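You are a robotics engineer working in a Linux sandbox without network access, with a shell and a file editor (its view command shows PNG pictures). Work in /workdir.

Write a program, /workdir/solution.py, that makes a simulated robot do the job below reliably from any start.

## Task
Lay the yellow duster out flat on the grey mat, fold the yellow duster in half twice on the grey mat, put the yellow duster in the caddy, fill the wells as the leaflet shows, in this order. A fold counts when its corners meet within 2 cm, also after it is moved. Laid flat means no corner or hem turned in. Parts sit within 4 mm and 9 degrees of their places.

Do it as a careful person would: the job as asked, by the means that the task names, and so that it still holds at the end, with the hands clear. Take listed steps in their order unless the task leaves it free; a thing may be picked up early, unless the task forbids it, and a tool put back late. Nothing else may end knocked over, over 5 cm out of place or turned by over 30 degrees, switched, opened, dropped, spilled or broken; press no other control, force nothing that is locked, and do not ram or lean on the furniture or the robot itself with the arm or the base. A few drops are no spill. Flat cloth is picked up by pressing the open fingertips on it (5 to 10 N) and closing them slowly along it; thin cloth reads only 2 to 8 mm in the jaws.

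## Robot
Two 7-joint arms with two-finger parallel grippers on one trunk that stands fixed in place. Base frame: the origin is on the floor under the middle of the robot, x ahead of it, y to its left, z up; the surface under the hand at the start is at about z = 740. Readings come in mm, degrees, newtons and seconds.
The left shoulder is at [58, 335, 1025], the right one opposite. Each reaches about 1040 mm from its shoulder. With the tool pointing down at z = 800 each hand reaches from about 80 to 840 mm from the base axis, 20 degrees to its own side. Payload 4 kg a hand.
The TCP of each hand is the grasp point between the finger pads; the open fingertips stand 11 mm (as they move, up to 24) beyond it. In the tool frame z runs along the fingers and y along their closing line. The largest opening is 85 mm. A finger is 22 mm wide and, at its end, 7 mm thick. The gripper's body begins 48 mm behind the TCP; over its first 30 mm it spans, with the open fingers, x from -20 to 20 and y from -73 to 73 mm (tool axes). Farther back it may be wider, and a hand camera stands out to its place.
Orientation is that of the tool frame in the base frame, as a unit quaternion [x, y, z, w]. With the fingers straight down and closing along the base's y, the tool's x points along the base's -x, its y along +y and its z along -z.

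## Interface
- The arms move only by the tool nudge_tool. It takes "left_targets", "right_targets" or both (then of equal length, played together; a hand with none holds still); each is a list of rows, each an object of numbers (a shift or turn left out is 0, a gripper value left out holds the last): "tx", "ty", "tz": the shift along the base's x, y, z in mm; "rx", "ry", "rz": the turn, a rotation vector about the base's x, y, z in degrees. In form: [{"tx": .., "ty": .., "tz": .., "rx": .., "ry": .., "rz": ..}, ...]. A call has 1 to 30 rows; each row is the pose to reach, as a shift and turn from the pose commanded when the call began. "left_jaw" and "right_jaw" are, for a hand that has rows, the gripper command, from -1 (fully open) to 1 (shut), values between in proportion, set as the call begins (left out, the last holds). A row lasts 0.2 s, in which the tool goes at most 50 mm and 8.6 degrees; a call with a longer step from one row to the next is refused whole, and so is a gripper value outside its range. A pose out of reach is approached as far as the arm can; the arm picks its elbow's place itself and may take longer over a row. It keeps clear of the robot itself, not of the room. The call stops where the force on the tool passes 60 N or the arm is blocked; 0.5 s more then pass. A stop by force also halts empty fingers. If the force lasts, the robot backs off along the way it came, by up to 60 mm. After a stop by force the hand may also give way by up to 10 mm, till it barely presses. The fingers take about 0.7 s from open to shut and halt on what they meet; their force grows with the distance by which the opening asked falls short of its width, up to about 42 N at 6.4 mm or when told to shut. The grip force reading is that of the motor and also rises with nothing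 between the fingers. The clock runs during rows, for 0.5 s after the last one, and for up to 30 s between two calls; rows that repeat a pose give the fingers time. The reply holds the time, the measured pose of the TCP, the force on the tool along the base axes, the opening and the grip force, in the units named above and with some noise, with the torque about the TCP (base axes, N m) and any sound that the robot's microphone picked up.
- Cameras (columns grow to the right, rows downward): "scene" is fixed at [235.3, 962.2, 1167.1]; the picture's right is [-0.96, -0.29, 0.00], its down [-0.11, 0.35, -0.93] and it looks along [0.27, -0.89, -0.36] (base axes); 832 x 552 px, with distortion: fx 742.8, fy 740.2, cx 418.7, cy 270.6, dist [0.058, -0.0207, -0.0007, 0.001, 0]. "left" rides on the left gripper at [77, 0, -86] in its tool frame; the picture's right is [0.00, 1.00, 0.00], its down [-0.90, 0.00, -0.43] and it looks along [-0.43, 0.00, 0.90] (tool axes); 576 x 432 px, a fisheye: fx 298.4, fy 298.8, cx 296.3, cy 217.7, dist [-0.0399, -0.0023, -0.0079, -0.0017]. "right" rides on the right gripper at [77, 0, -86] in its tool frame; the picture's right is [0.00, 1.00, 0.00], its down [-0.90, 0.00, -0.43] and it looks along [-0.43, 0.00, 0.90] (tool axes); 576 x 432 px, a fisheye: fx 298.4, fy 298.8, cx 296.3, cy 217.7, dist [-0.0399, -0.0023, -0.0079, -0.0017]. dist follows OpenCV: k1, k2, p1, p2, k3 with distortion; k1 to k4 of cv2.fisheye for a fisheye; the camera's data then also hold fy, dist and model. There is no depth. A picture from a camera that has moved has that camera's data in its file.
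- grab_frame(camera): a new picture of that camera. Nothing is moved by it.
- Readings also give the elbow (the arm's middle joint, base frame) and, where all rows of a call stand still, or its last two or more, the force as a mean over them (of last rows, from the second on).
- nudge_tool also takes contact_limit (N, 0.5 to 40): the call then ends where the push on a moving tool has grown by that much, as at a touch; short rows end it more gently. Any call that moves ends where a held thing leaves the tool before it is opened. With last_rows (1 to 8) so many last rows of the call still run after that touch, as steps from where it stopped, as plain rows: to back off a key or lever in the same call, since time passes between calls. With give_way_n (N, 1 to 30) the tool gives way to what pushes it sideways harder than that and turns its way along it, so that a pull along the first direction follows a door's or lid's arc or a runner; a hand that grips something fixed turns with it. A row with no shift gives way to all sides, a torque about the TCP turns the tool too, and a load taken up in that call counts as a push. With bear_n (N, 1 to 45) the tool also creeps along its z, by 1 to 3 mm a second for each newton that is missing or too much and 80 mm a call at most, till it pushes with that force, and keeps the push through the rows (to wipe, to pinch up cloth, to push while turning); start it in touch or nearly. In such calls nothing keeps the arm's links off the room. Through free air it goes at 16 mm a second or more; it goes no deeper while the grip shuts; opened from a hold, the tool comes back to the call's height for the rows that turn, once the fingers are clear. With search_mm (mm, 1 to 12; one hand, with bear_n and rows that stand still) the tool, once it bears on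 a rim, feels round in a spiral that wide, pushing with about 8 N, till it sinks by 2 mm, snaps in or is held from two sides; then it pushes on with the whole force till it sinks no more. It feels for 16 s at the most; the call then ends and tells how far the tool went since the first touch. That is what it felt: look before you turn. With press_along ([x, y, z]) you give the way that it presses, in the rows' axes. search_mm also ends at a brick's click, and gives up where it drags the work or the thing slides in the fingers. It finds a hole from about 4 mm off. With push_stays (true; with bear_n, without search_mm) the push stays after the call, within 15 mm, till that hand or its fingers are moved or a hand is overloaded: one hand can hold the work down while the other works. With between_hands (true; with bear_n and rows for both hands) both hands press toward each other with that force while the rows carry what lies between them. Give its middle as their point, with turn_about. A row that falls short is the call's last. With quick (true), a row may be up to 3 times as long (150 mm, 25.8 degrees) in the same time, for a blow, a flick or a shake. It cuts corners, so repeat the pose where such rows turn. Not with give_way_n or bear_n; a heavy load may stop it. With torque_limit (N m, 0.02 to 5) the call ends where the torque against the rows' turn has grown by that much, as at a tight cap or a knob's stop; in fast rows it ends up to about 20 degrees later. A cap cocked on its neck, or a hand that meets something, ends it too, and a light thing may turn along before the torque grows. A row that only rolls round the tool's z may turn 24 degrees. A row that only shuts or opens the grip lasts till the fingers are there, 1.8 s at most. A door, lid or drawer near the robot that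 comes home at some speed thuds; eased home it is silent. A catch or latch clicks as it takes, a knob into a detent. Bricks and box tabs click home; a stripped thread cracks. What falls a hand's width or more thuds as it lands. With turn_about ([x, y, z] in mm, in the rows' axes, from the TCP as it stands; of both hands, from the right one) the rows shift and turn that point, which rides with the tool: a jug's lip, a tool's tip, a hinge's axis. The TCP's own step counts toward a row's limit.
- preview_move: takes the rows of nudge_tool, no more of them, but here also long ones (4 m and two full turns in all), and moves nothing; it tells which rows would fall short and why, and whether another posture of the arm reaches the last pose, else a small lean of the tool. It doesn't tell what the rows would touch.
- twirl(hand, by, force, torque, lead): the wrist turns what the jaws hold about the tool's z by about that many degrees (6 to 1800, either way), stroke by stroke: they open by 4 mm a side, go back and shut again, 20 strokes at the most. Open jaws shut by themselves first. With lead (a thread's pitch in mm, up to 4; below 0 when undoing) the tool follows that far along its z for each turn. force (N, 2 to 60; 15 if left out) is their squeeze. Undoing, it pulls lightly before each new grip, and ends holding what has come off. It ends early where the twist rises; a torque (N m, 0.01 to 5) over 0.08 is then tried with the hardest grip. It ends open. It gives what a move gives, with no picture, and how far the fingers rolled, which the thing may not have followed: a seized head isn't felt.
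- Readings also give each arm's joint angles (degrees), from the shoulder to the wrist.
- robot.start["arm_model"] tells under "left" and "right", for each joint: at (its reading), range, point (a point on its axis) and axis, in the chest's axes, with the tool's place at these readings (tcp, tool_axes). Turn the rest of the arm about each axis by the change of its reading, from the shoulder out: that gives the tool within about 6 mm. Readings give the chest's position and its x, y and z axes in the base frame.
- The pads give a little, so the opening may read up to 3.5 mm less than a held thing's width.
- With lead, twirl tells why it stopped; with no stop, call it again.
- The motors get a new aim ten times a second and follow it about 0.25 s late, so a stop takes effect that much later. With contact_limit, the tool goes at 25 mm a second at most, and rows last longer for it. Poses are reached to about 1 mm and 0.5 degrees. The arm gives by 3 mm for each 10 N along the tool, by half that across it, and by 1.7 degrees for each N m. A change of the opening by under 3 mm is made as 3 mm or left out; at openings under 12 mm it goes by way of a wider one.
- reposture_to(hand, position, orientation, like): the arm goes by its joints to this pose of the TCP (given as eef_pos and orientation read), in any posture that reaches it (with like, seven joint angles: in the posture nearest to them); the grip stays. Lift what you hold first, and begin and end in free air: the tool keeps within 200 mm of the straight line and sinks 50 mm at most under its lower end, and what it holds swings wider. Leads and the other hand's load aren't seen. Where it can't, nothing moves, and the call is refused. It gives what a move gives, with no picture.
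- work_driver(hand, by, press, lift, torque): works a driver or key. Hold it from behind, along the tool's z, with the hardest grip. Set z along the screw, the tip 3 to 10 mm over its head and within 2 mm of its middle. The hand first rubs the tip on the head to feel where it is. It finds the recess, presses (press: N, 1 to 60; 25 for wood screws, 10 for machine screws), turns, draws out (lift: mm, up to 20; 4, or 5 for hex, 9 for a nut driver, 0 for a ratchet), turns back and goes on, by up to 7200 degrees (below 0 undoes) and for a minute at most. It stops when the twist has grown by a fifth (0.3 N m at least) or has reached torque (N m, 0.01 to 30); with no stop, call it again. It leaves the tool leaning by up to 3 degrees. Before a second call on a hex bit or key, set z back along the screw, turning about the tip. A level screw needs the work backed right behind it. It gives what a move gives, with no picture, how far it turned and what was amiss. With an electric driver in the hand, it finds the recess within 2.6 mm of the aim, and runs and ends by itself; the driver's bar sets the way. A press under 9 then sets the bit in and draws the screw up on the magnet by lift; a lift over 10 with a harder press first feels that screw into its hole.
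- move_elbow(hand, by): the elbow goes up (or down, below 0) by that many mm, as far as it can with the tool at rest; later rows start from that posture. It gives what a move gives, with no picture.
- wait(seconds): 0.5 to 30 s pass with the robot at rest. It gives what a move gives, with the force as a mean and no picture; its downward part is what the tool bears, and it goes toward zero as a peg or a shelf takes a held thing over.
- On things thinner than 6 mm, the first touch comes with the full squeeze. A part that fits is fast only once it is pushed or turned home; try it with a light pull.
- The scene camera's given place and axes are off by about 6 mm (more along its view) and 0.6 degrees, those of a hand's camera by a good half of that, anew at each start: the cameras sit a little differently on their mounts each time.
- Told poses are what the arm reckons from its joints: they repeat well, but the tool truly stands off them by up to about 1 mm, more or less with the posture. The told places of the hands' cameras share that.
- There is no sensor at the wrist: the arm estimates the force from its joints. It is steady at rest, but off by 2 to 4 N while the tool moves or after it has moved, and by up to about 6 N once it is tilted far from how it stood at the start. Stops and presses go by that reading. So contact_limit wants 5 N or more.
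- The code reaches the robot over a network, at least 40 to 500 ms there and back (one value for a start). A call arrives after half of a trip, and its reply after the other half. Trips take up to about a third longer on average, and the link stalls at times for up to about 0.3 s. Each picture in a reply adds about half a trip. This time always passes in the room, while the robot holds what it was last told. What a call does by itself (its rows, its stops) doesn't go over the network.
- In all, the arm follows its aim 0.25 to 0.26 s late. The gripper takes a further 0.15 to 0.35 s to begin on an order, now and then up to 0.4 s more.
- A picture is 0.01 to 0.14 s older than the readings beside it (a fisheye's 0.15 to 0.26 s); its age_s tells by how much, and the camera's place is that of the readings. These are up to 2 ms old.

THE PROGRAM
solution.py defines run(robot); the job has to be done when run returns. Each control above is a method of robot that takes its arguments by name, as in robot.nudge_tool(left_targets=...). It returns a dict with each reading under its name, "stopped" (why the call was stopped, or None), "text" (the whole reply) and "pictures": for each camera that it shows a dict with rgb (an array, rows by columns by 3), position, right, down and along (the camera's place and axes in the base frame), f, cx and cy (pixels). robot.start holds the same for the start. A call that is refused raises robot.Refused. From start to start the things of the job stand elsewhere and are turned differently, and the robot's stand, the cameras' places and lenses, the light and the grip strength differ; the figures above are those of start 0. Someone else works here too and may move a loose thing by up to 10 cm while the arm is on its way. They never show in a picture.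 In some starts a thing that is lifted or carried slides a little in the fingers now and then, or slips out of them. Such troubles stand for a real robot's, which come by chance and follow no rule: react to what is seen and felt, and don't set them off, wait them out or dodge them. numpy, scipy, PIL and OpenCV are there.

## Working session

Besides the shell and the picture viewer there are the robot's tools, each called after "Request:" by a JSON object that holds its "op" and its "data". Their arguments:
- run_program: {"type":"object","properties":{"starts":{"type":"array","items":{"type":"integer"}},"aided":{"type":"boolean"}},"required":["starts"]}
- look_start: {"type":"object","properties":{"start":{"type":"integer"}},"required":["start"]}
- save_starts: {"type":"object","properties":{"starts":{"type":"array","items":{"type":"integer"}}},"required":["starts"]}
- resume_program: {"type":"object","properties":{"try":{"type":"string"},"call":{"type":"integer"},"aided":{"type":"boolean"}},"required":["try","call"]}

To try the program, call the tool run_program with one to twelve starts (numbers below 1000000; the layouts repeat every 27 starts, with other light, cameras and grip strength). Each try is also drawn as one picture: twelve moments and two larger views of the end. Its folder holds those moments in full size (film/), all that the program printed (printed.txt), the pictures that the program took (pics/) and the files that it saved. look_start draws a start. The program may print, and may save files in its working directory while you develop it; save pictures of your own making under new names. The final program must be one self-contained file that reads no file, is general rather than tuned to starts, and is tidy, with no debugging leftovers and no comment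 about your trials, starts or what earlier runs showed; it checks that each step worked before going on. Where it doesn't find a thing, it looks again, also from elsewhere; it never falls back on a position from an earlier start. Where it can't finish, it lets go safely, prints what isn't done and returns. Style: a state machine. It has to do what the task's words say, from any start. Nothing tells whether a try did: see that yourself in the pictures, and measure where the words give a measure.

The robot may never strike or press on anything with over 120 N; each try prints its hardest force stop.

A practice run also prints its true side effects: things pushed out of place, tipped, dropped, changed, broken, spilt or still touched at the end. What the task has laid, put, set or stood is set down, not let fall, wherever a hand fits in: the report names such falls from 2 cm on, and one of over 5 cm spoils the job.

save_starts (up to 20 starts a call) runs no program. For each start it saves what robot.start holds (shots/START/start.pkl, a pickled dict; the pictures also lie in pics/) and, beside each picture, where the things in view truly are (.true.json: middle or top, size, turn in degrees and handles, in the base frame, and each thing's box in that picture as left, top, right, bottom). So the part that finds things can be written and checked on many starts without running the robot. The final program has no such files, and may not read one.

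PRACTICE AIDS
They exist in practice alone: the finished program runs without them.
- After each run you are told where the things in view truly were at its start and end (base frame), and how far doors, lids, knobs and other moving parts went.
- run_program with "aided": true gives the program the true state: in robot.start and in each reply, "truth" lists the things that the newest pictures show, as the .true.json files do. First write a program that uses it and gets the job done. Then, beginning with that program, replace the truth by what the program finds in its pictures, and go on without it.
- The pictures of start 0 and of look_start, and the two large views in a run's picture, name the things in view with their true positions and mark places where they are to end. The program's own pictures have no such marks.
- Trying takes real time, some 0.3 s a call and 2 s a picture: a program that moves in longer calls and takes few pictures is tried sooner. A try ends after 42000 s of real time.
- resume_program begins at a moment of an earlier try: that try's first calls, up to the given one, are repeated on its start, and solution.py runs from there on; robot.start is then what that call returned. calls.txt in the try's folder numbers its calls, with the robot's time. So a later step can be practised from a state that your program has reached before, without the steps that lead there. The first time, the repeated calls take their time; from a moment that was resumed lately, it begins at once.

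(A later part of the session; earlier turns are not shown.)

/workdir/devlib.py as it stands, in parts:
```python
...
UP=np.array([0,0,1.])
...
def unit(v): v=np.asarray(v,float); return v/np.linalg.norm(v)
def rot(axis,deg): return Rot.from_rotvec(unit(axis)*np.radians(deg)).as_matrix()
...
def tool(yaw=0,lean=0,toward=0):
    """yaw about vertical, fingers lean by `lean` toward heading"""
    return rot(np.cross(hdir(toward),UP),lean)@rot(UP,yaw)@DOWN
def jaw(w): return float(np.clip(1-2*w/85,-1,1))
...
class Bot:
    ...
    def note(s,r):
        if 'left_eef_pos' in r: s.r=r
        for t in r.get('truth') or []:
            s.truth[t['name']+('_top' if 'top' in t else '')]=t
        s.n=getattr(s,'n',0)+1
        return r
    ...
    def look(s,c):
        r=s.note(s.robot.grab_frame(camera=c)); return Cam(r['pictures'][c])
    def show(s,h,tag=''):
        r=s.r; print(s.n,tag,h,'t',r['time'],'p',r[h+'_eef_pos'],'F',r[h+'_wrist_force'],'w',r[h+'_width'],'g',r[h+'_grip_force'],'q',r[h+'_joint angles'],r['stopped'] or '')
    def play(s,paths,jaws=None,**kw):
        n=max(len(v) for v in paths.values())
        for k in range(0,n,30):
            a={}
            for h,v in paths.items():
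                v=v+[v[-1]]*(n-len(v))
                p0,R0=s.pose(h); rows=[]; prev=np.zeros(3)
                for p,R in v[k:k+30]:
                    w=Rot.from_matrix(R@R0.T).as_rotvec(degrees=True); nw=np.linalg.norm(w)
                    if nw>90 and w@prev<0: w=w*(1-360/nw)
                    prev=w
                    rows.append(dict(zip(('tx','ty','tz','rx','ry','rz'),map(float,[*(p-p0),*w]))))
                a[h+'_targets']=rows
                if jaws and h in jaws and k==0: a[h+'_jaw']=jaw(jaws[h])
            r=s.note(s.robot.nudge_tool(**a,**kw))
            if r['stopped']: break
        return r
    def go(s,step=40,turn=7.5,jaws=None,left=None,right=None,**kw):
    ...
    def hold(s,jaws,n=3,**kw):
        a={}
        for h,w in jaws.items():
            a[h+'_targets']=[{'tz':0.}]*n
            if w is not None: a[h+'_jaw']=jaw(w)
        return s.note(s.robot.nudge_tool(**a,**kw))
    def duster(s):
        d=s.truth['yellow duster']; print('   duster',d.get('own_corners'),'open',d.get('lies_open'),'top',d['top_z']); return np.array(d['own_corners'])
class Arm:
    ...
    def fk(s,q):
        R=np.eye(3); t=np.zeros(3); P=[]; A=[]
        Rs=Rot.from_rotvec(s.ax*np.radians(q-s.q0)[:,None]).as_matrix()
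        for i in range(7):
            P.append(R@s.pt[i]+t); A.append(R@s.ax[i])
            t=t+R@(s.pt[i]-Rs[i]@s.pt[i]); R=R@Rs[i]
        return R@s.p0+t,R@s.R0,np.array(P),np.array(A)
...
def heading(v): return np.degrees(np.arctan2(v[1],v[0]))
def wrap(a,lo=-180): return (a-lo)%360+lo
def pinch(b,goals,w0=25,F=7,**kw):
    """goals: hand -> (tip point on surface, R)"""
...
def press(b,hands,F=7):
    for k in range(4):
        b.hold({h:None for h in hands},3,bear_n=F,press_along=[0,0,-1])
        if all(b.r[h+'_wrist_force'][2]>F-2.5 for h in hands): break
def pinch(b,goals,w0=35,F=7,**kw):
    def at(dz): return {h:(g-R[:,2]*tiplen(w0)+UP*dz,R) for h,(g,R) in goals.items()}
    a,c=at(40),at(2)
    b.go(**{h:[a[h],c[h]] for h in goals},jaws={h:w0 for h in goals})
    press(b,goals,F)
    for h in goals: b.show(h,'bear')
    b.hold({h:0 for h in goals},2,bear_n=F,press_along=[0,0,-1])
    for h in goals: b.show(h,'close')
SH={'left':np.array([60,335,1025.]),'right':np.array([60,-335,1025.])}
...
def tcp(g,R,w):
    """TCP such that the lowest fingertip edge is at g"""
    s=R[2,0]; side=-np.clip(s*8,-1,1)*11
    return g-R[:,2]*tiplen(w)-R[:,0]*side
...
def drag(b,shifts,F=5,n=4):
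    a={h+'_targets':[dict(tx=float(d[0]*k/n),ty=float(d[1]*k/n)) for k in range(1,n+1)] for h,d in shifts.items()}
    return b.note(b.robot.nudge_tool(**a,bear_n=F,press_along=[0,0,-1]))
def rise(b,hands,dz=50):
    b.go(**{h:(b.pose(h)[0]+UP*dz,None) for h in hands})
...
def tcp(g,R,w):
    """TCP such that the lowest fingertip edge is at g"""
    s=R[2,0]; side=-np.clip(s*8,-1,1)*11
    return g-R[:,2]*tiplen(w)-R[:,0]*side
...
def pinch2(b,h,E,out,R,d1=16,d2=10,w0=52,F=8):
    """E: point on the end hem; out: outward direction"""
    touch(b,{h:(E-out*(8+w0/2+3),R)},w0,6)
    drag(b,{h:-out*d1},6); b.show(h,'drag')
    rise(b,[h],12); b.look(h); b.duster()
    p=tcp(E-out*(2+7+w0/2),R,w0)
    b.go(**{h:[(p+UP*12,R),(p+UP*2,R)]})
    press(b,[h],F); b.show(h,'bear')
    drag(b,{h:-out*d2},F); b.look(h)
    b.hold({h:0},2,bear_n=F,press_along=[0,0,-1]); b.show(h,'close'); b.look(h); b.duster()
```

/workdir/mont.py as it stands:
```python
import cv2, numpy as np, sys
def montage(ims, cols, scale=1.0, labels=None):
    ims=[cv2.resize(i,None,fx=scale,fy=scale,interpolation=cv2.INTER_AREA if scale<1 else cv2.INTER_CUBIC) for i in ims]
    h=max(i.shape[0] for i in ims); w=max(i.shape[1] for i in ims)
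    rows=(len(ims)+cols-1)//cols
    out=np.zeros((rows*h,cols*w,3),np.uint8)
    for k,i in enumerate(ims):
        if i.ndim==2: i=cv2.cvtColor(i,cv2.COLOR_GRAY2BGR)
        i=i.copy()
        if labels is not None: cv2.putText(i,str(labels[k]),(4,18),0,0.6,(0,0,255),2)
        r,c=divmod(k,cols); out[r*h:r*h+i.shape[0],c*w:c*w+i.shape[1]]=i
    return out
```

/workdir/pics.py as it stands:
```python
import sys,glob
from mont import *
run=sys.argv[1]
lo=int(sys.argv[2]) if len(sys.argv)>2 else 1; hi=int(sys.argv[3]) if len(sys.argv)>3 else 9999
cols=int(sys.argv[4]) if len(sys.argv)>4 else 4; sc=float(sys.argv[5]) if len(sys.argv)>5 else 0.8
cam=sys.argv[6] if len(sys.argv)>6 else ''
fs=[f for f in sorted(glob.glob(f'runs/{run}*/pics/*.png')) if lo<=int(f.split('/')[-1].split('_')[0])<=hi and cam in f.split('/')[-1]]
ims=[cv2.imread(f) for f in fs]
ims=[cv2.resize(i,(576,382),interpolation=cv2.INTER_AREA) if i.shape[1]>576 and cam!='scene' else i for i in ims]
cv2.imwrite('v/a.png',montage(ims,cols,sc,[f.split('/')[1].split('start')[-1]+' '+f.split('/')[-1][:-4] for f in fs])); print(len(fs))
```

View /workdir/v/a.png

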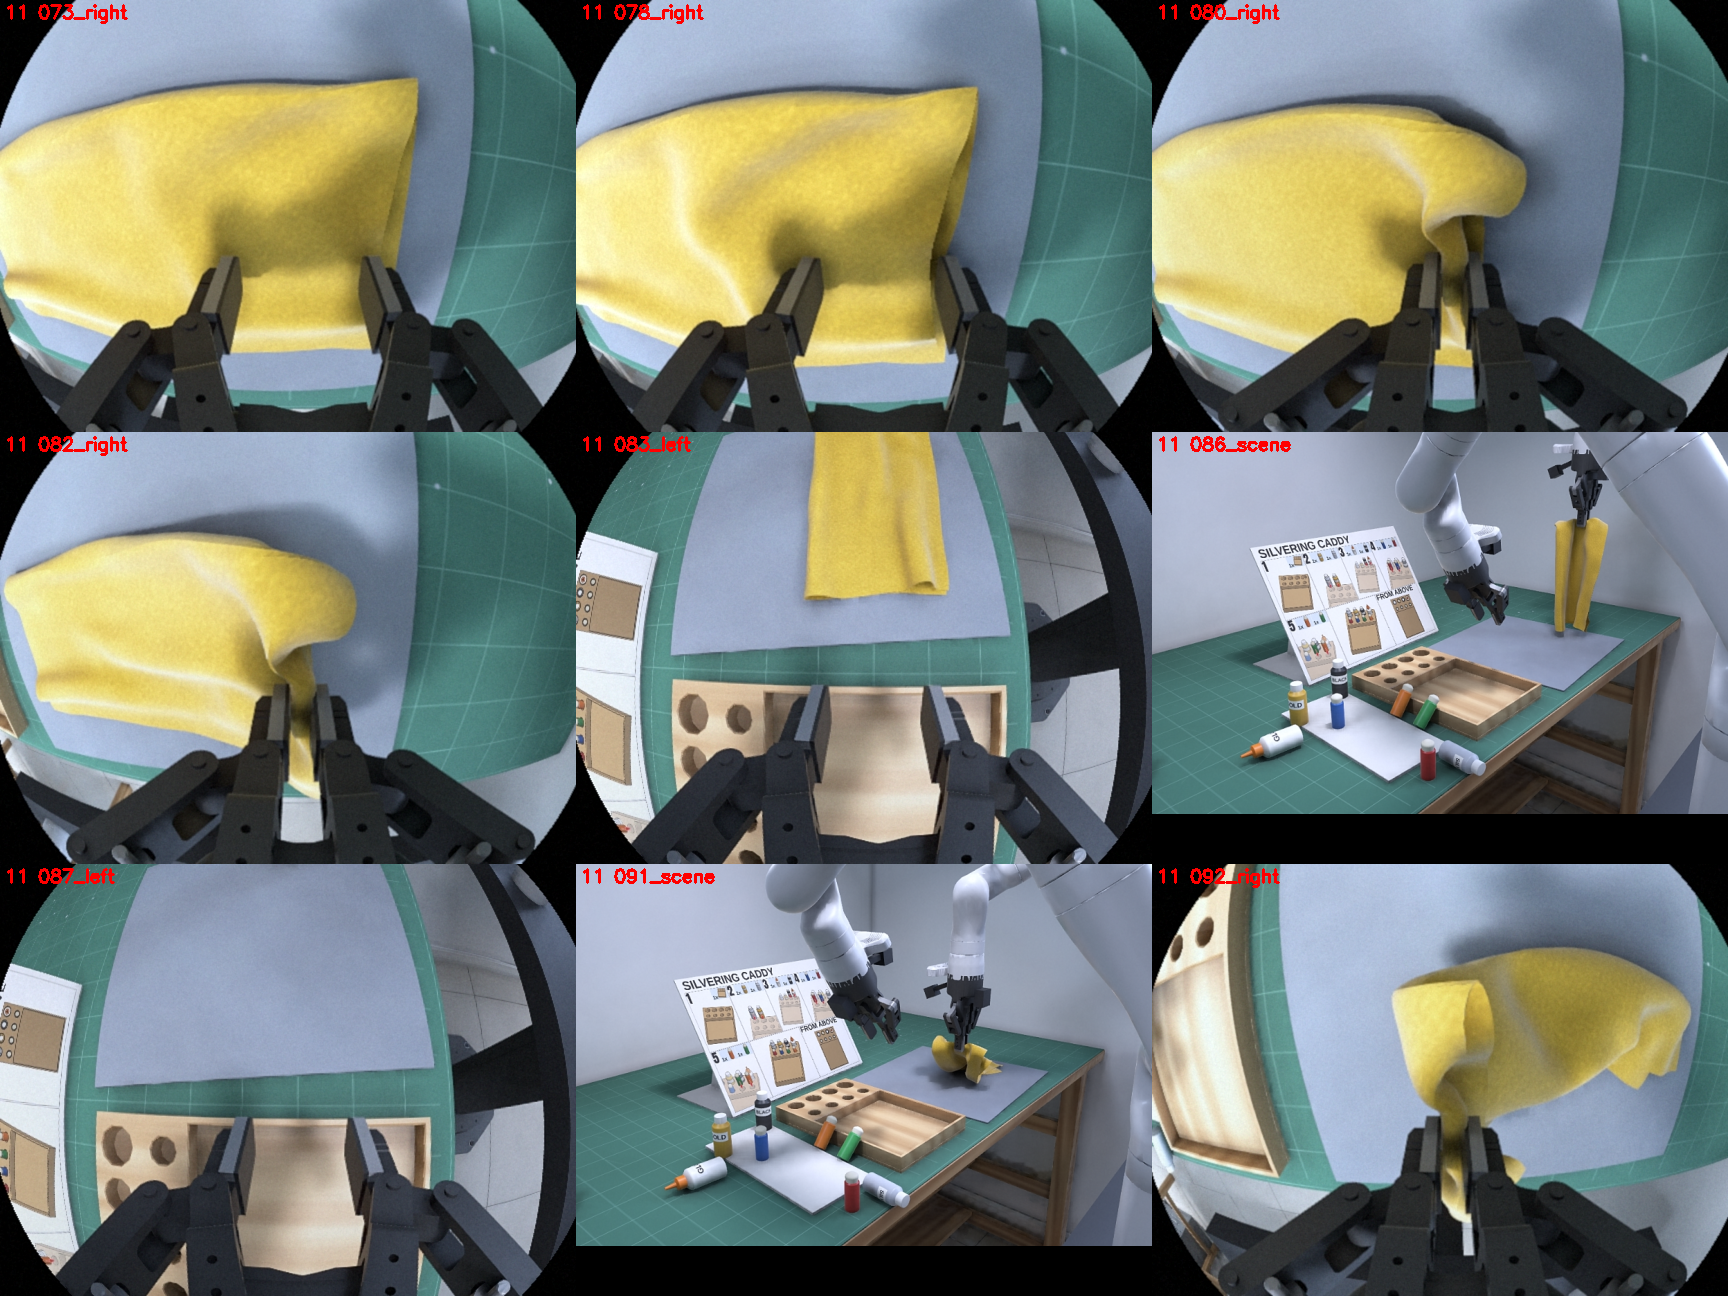

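```bash
cd /workdir; cat > /tmp/sw.py <<'EOF'
import sys,re,glob,pickle; sys.path.insert(0,'/workdir')
from devlib import *
st=pickle.load(open('shots/11/start.pkl','rb'))
print({k:v for k,v in st['arm_model']['left'].items()})
A={h:Arm(st,h) for h in SH}
for run in ['013_start11','013_start19','015_start11','016_start11','017_start11','020_start11']:
  for l in open(f'runs/{run}/printed.txt'):
    m=re.search(r'(\d+) (\w*) (left|right) t .* q (\[.*?\])',l)
    if not m: continue
    h=m[3]; q=np.array(eval(m[4])); p,R,P,ax=A[h].fk(q)
    S,E,W=P[1],P[3],P[5]; u=unit(W-S); e=E-S; e=unit(e-u*(e@u)); up=unit(UP-u*u[2]); sw=np.degrees(np.arctan2(np.cross(up,e)@u,up@e))
    print(run,m[1],m[2],h,'swivel %.0f'%sw,'dist %.0f'%np.linalg.norm(W-S),q)
EOF
python /tmp/sw.py | awk '!/close/'
```

```text
{'at': [-27.64, 22.3, -53.11, 83.53, 17.79, 83.0, 154.42], 'range': [[-175.0, 175.0], [-126.0, 126.0], [-175.0, 175.0], [2.0, 145.0], [-175.0, 175.0], [-117.0, 117.0], [-175.0, 175.0]], 'point': [[60.0, 330.0, -128.4], [57.5, 334.8, 0.0], [125.3, 377.4, 194.7], [193.6, 408.9, 391.2], [377.8, 314.1, 367.7], [472.6, 268.5, 354.8], [472.5, 268.4, 187.4]], 'axis': [[0.0, 0.0, -1.0], [-0.4639, 0.8859, 0.0], [0.3361, 0.176, 0.9252], [0.3771, 0.875, -0.3034], [0.8954, -0.4282, -0.122], [0.4314, 0.9022, -0.0002], [-0.0002, -0.0001, -1.0]], 'slides': [False, False, False, False, False, False, False], 'tcp': [472.4, 268.3, 45.3], 'tool_axes': [[-1.0, -0.0004, 0.0002], [-0.0004, 1.0, -0.0001], [-0.0002, -0.0001, -1.0]]}
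013_start11 3 bear right swivel 2 dist 712 [ 1.3 73.9  0.6 29.3 -5.1 67.4 24.6]
013_start11 5  left swivel -19 dist 597 [ 35.3  60.8 -20.9  72.  -23.3   4.8  49.8]
013_start11 5  right swivel 1 dist 696 [ 0.9 69.9  0.4 38.2 -4.8 62.6 25.2]
013_start11 7 bear left swivel -16 dist 649 [ 43.8  72.2 -15.6  56.6 -23.6   6.6  45.9]
013_start11 11 up left swivel -19 dist 620 [ 28.6  41.2 -25.5  65.5 -21.   41.6  55. ]
013_start11 11 up right swivel -3 dist 714 [ 6.7 51.8  5.6 28.1 -4.4 90.3 -0.1]
013_start11 14 down left swivel -48 dist 420 [-23.4  68.1 -51.1 111.4 -14.4   7.8 100.6]
013_start11 14 down right swivel -5 dist 701 [ 30.2  70.4   7.6  35.7  -3.   64.5 -23.1]
013_start11 19 open right swivel -5 dist 710 [ 31.3  73.    7.8  30.7  -3.   67.2 -24.6]
013_start11 19 open left swivel -49 dist 401 [-23.6  68.9 -51.9 115.1 -14.    3.3 100.4]
013_start19 4 bear right swivel -26 dist 675 [ 18.4  68.3  29.6  47.6 -35.8  56.8  26.2]
013_start19 6  left swivel -36 dist 513 [ 12.9  59.7 -41.7  92.3 -44.   -3.1  91.3]
013_start19 6  right swivel -25 dist 659 [ 19.3  65.5  29.   53.8 -35.5  54.1  27.7]
013_start19 8 bear left swivel -40 dist 557 [ 21.4  70.2 -41.5  82.1 -45.4  -7.7  94.1]
013_start19 12 up left swivel -12 dist 532 [ 20.8  27.8 -22.2  88.2 -41.7  41.9  78.7]
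013_start19 12 up right swivel -28 dist 644 [ 33.3  39.9  41.5  59.  -25.5  74.6   0.7]
013_start19 15 down left swivel -25 dist 396 [-25.   56.6 -29.3 116.3 -53.9  29.2 149. ]
013_start19 15 down right swivel -35 dist 692 [ 47.6  71.5  39.   40.6 -31.6  63.5 -26.1]
013_start19 21 open right swivel -36 dist 703 [ 47.2  74.   38.9  34.7 -31.3  66.1 -28.9]
013_start19 21 open left swivel -28 dist 378 [-27.6  58.  -32.2 119.8 -55.8  25.2 153. ]
015_start11 5 bear left swivel -23 dist 677 [ 19.2  68.3 -23.5  46.2  31.9  59.3 138.1]
015_start11 5 bear right swivel -3 dist 673 [11.1 65.2  4.6 48.1 -4.2 62.9 -6.4]
015_start11 12 laid left swivel 11 dist 378 [ 72.7  47.7  16.3 120.4 102.1  26.2  16.1]
015_start11 12 laid right swivel -7 dist 332 [ 31.   35.1  12.9 128.9   1.4  -1.8 -22.2]
016_start11 5 bear left swivel -26 dist 665 [  2.2  70.2 -26.7  50.5  -5.6  55.3  81.4]
016_start11 5 bear right swivel -16 dist 692 [ 13.6  69.1  18.5  40.1 -18.1  72.7 -90.2]
016_start11 13 laid left swivel 39 dist 354 [ 91.4  59.3  48.1 125.3  -8.  -12.9  28.3]
016_start11 13 laid right swivel -3 dist 327 [ 22.1  35.1   6.9 129.8 -21.3  -4.3 -84.6]
017_start11 5 bear left swivel -2 dist 510 [35.3 46.1 -1.4 93.5  1.6 40.5 51.4]
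017_start11 5 bear right swivel 11 dist 438 [  2.5  41.6 -15.2 108.2  18.9  32.9  61. ]
017_start11 17 open left swivel -1 dist 537 [34.4 48.5 -0.2 87.2  0.2 44.2 54.2]
017_start11 17 open right swivel 12 dist 453 [  0.5  42.8 -15.9 105.2  19.4  34.2  62.9]
020_start11 7 drag right swivel -1 dist 497 [ 15.9  45.1   2.4  96.4  -2.3  38.6 -11.9]
020_start11 11 bear right swivel -0 dist 493 [13.5 44.8  1.7 97.2 -2.2 37.9 -9.5]
020_start11 18  right swivel -1 dist 503 [ 15.1  38.9   2.2  95.   -1.9  46.  -10.9]
020_start11 21  right swivel -1 dist 587 [12.  24.8  2.6 75.1 -1.1 80.2 -8.7]
```

```bash
cd /workdir; cat >> devlib.py <<'EOF'
def solve(A,h,p,R,sw=0.):
    """joint angles with the elbow up (swivel sw)"""
    S=A.pt[1]; W=p-309.5*R[:,2]; d=np.linalg.norm(W-S); u=(W-S)/d; a,f=420.8,314.3; d=np.clip(d,200,a+f-1)
    sg=-1 if h=='left' else 1
    al=np.arccos((a*a+d*d-f*f)/(2*a*d)); e=rot(u,sw+1e-9)@unit(UP-u*u[2]); up=u*np.cos(al)+e*np.sin(al)
    q=np.array([sg*heading(up),np.degrees(np.arccos(up[2])),0,180-np.degrees(np.arccos((a*a+f*f-d*d)/(2*a*f))),0,0,0])
    _,_,P,X=A.fk(q); f0=X[4]-X[2]*(X[4]@X[2]); f1=u-X[2]*(u@X[2])
    q[2]=np.degrees(np.arctan2(np.cross(f0,f1)@X[2],f0@f1))
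    _,R0,P,X=A.fk(q); F=np.c_[np.cross(X[5],X[4]),X[5],X[4]]
    import warnings
    with warnings.catch_warnings():
        warnings.simplefilter('ignore'); w=Rot.from_matrix(F.T@R@R0.T@F).as_euler('ZYZ',degrees=True)
    if abs(w[0])>90: w=np.array([w[0]+180,-w[1],w[2]+180])
    q[4:]=wrap(w); q[6]*=np.sign(X[6]@X[4]); return q
def repo(b,h,p,R,sw=0):
    if not hasattr(b,'arm'):
        st=pickle.load(open('/workdir/shots/11/start.pkl','rb')); b.arm={k:Arm(st,k) for k in SH}
    q=solve(b.arm[h],h,p,R,sw); t=b.r['time']
    try:
        b.note(b.robot.reposture_to(hand=h,position=[float(v) for v in p],orientation=[float(v) for v in Rot.from_matrix(R).as_quat()],like=[float(v) for v in q]))
        print('repo',h,'dt %.1f'%(b.r['time']-t),q.round(),b.r[h+'_joint angles'],b.r['stopped'])
    except Exception as e: print('repo refused',h,q.round(),e)
def pinch2(b,h,E,out,R,d1=16,d2=10,w0=52,F=8):
    """E: point on the end hem; out: outward direction"""
    p=tcp(E-out*(8+w0/2+3),R,w0)
    b.go(**{h:[(p+UP*30,R),(p+UP*2,R)]},jaws={h:w0}); press(b,[h],6)
    drag(b,{h:-out*d1},6); b.show(h,'drag')
    rise(b,[h],12); b.look(h); b.duster()
    p=tcp(E-out*(2+7+w0/2),R,w0)
    b.go(**{h:[(p+UP*12,R),(p+UP*2,R)]})
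    press(b,[h],F); b.show(h,'bear')
    drag(b,{h:-out*d2},F); b.look(h)
    b.hold({h:0},2,bear_n=F,press_along=[0,0,-1]); b.show(h,'close'); b.look(h); b.duster()
EOF
cat > solution.py <<'EOF'
import sys; sys.path.insert(0,'/workdir')
from devlib import *
def run(robot):
    b=Bot(robot); b.hold({'left':None},1); b.look('left')
    M=np.array(b.truth['grey mat']['centre']); C=b.duster()
    ey=unit((C[1]+C[2]-C[0]-C[3])*[1,1,0]); ex=np.cross(ey,UP); yw=heading(ex)
    E=C[1]+ex*12; E[2]=746; lam={'left':35,'right':0}
    R=lambda h,l=0: rot(ex,l)@tool(yw+180,lam[h],yw)
    G=C[1]+ex*122-ey*28; G[2]=746
    repo(b,'left',E+[-20,-20,110],R('left'))
    repo(b,'right',G+[20,-20,110],R('right'))
    pinch2(b,'left',E,ey,R('left'))
    pinch(b,{'right':(G,R('right'))}); b.look('right'); b.duster()
    M=M.copy(); M[2]=745; L=302-52; M=M+ex*((C[1]-M)@ex); X={'left':12,'right':122}
    at=lambda h,y,z,l=0: (tcp(M+ex*X[h]+ey*(110-y)+UP*z,R(h,l),0),R(h,l))
    b.go(**{h:[at(h,-10,100,8),at(h,-10,L+22,20)] for h in SH},step=20); b.look('scene'); b.duster(); b.show('left'); b.show('right')
    b.go(**{h:[at(h,0,L+8,20),at(h,185,L-160,5)] for h in SH},step=15); b.look('scene'); b.look('left'); b.look('right'); C=b.duster()
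    t={h:(C[0]+C[3])/2+ex*X[h]-ey*{'left':61,'right':47}[h] for h in SH}
    for h in SH: t[h][2]=749
    fin=lambda h,y,z,l: (tcp(t[h]-ey*y+UP*z,R(h,l),0),R(h,l))
    b.go(**{h:[fin(h,55,70,10),fin(h,2,26,25),fin(h,3,11,20),fin(h,3,3,0)] for h in SH},step=15,turn=5)
    b.look('left'); b.look('right'); b.look('scene'); b.duster()
    press(b,SH,9)
    a={h+'_targets':[dict(tx=float(d[0]*k),ty=float(d[1]*k),tz=-1.5*k) for k in (.3,.7,1,1)] for h,d in (('left',ey*26),('right',ey*19))}
    b.note(b.robot.nudge_tool(**a,left_jaw=jaw(54),right_jaw=jaw(40),bear_n=9,press_along=[0,0,-1])); b.show('left'); b.show('right')
    b.look('left'); b.look('right'); b.duster()
    rise(b,SH,100); b.look('left'); b.look('right'); b.look('scene'); b.duster()
EOF

```

```text
(no output)
```

Request:
{"op": "resume_program", "data": {"try": "017_start11", "call": 46, "aided": true}}

```text
start 11: the program ran to its end; ended at 140 s after 38 calls; force stops 0; side effects: none; picture: runs/021_start11/film.png
truly, at the start (base frame, mm): yellow duster middle [735.0, -456.0, 741.0], its own corners [[940.0, -536.0, 741.0], [815.0, -261.0, 742.0], [538.0, -385.0, 741.0], [680.0, -540.0, 749.0]], 98% lying open; grey mat top [595.0, -100.0, 744.0], turned -86.0 degrees; caddy top [531.0, 220.0, 746.0], turned -90.0 degrees; caddy middle [580.0, 220.0, 755.0], turned -90.0 degrees; silver paint bottle middle [399.0, 395.0, 755.0], turned -94.0 degrees; gold paint bottle middle [690.0, 477.0, 783.0], turned -159.0 degrees; black paint bottle middle [715.0, 368.0, 783.0], turned -123.0 degrees; white glue bottle middle [648.0, 558.0, 757.0], turned -7.0 degrees; red paint dauber middle [423.0, 445.0, 770.0], turned -60.0 degrees; blue paint dauber middle [628.0, 443.0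, 776.0], turned 170.0 degrees; green paint dauber middle [520.0, 338.0, 769.0], turned 103.0 degrees; orange paint dauber middle [580.0, 337.0, 770.0], turned 56.0 degrees; grey mat middle [595.0, -100.0, 742.0], turned -86.0 degrees; bottle board middle [595.0, 422.0, 743.0], turned -93.0 degrees
truly, at the end (base frame, mm): yellow duster middle [531.0, -51.0, 754.0], its own corners [[455.0, 32.0, 745.0], [472.0, -42.0, 744.0], [464.0, -31.0, 747.0], [490.0, -8.0, 745.0]], 25% lying open; grey mat top [595.0, -100.0, 744.0], turned -86.0 degrees; caddy top [531.0, 220.0, 746.0], turned -90.0 degrees; caddy middle [580.0, 220.0, 755.0], turned -90.0 degrees; silver paint bottle middle [399.0, 395.0, 755.0], turned -94.0 degrees; gold paint bottle middle [690.0, 477.0, 783.0], turned -159.0 degrees; black paint bottle middle [715.0, 368.0, 783.0], turned -123.0 degrees; white glue bottle middle [648.0, 558.0, 757.0], turned -7.0 degrees; red paint dauber middle [423.0, 445.0, 770.0], turned -60.0 degrees; blue paint dauber middle [628.0, 443.0, 776.0], turned 170.0 degrees; green paint dauber middle [520.0, 338.0, 769.0], turned 103.0 degrees; orange paint dauber middle [580.0, 337.0, 770.0], turned 56.0 degrees; grey mat middle [595.0, -100.0, 742.0], turned -86.0 degrees; caddy leaflet middle [908.0, 171.0, 873.0], turned -87.0 degrees
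   duster [[471.0, -258.0, 745.0], [469.0, 41.0, 745.0], [469.0, 40.0, 746.0], [475.0, -259.0, 746.0]] open 0.51 top 762.0
repo left dt 14.0 [  54.   33.    0.  116.   73.   29. -121.] [54.8, 32.1, 1.0, 117.4, 73.8, 28.5, -121.1] None
repo refused right [  31.   55.  180.   54.    0. -179.  150.] it found no way there; nothing moved
6 drag left t 97.2 p [479.7, -9.9, 767.0] F [1.2, 3.6, 5.4] w 52.8 g 0.8 q [58.7, 46.7, 5.8, 112.1, 88.7, 24.6, -140.4] 
   duster [[471.0, -258.0, 745.0], [467.0, 30.0, 745.0], [462.0, 26.0, 745.0], [475.0, -259.0, 746.0]] open 0.5 top 764.0
10 bear left t 101.2 p [479.4, 5.4, 768.3] F [1.5, 1.0, 6.4] w 52.5 g 0.5 q [57.8, 45.7, 6.3, 114.9, 94.8, 23.5, -145.6] 
13 close left t 109.0 p [479.9, -6.3, 771.0] F [2.3, -1.5, 8.8] w 2.7 g 7.5 q [58.6, 46.0, 5.9, 113.3, 91.7, 24.5, -143.3] 
   duster [[470.0, -254.0, 745.0], [473.0, 0.0, 746.0], [467.0, -6.0, 760.0], [474.0, -256.0, 746.0]] open 0.46 top 774.0
16 bear right t 114.0 p [591.4, 15.3, 768.4] F [-0.7, -3.3, 7.4] w 37.2 g 0.2 q [33.9, 59.6, 2.4, 60.9, -2.5, 59.5, -30.9] 
17 close right t 116.2 p [592.9, 16.1, 769.4] F [1.0, 0.7, 7.1] w 6.9 g 27.7 q [34.0, 59.7, 2.5, 60.5, -2.4, 59.8, -30.9] 
   duster [[475.0, -253.0, 745.0], [473.0, 1.0, 746.0], [467.0, -6.0, 760.0], [483.0, -252.0, 746.0]] open 0.45 top 774.0
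   duster [[445.0, 28.0, 745.0], [469.0, 26.0, 1017.0], [463.0, 15.0, 1029.0], [470.0, 11.0, 766.0]] open 0.09 top 1041.0
20  left t 120.3 p [476.1, 10.9, 1038.3] F [2.9, -0.3, 1.7] w 2.7 g 7.7 q [53.2, 26.9, -9.2, 86.6, 46.1, 72.8, -72.6] 
20  right t 120.3 p [589.7, 10.3, 1032.2] F [-0.8, -2.0, -0.5] w 2.1 g 8.3 q [20.7, 40.1, -7.1, 54.6, -13.6, 77.6, -22.9] 
   duster [[456.0, 22.0, 745.0], [472.0, -169.0, 836.0], [466.0, -177.0, 850.0], [489.0, -9.0, 745.0]] open 0.3 top 864.0
   duster [[457.0, 22.0, 745.0], [473.0, -51.0, 753.0], [467.0, -57.0, 768.0], [490.0, -9.0, 745.0]] open 0.23 top 782.0
31  left t 136.2 p [480.2, -32.7, 768.3] F [2.4, -3.3, 4.6] w 54.3 g 0.0 q [62.3, 47.5, 9.2, 108.6, 78.9, 22.6, -131.9] 
31  right t 136.2 p [595.7, -23.0, 769.7] F [-0.2, 0.1, -1.8] w 39.9 g 0.1 q [31.4, 57.4, 4.1, 65.8, -4.6, 57.0, -25.9] 
   duster [[455.0, 27.0, 745.0], [471.0, -42.0, 744.0], [463.0, -35.0, 747.0], [490.0, -9.0, 744.0]] open 0.25 top 774.0
   duster [[455.0, 32.0, 745.0], [472.0, -42.0, 744.0], [464.0, -31.0, 747.0], [490.0, -8.0, 745.0]] open 0.25 top 773.0
```

```bash
cd /workdir; python pics.py 021_start 65 999 4 0.8
```

```text
16
```

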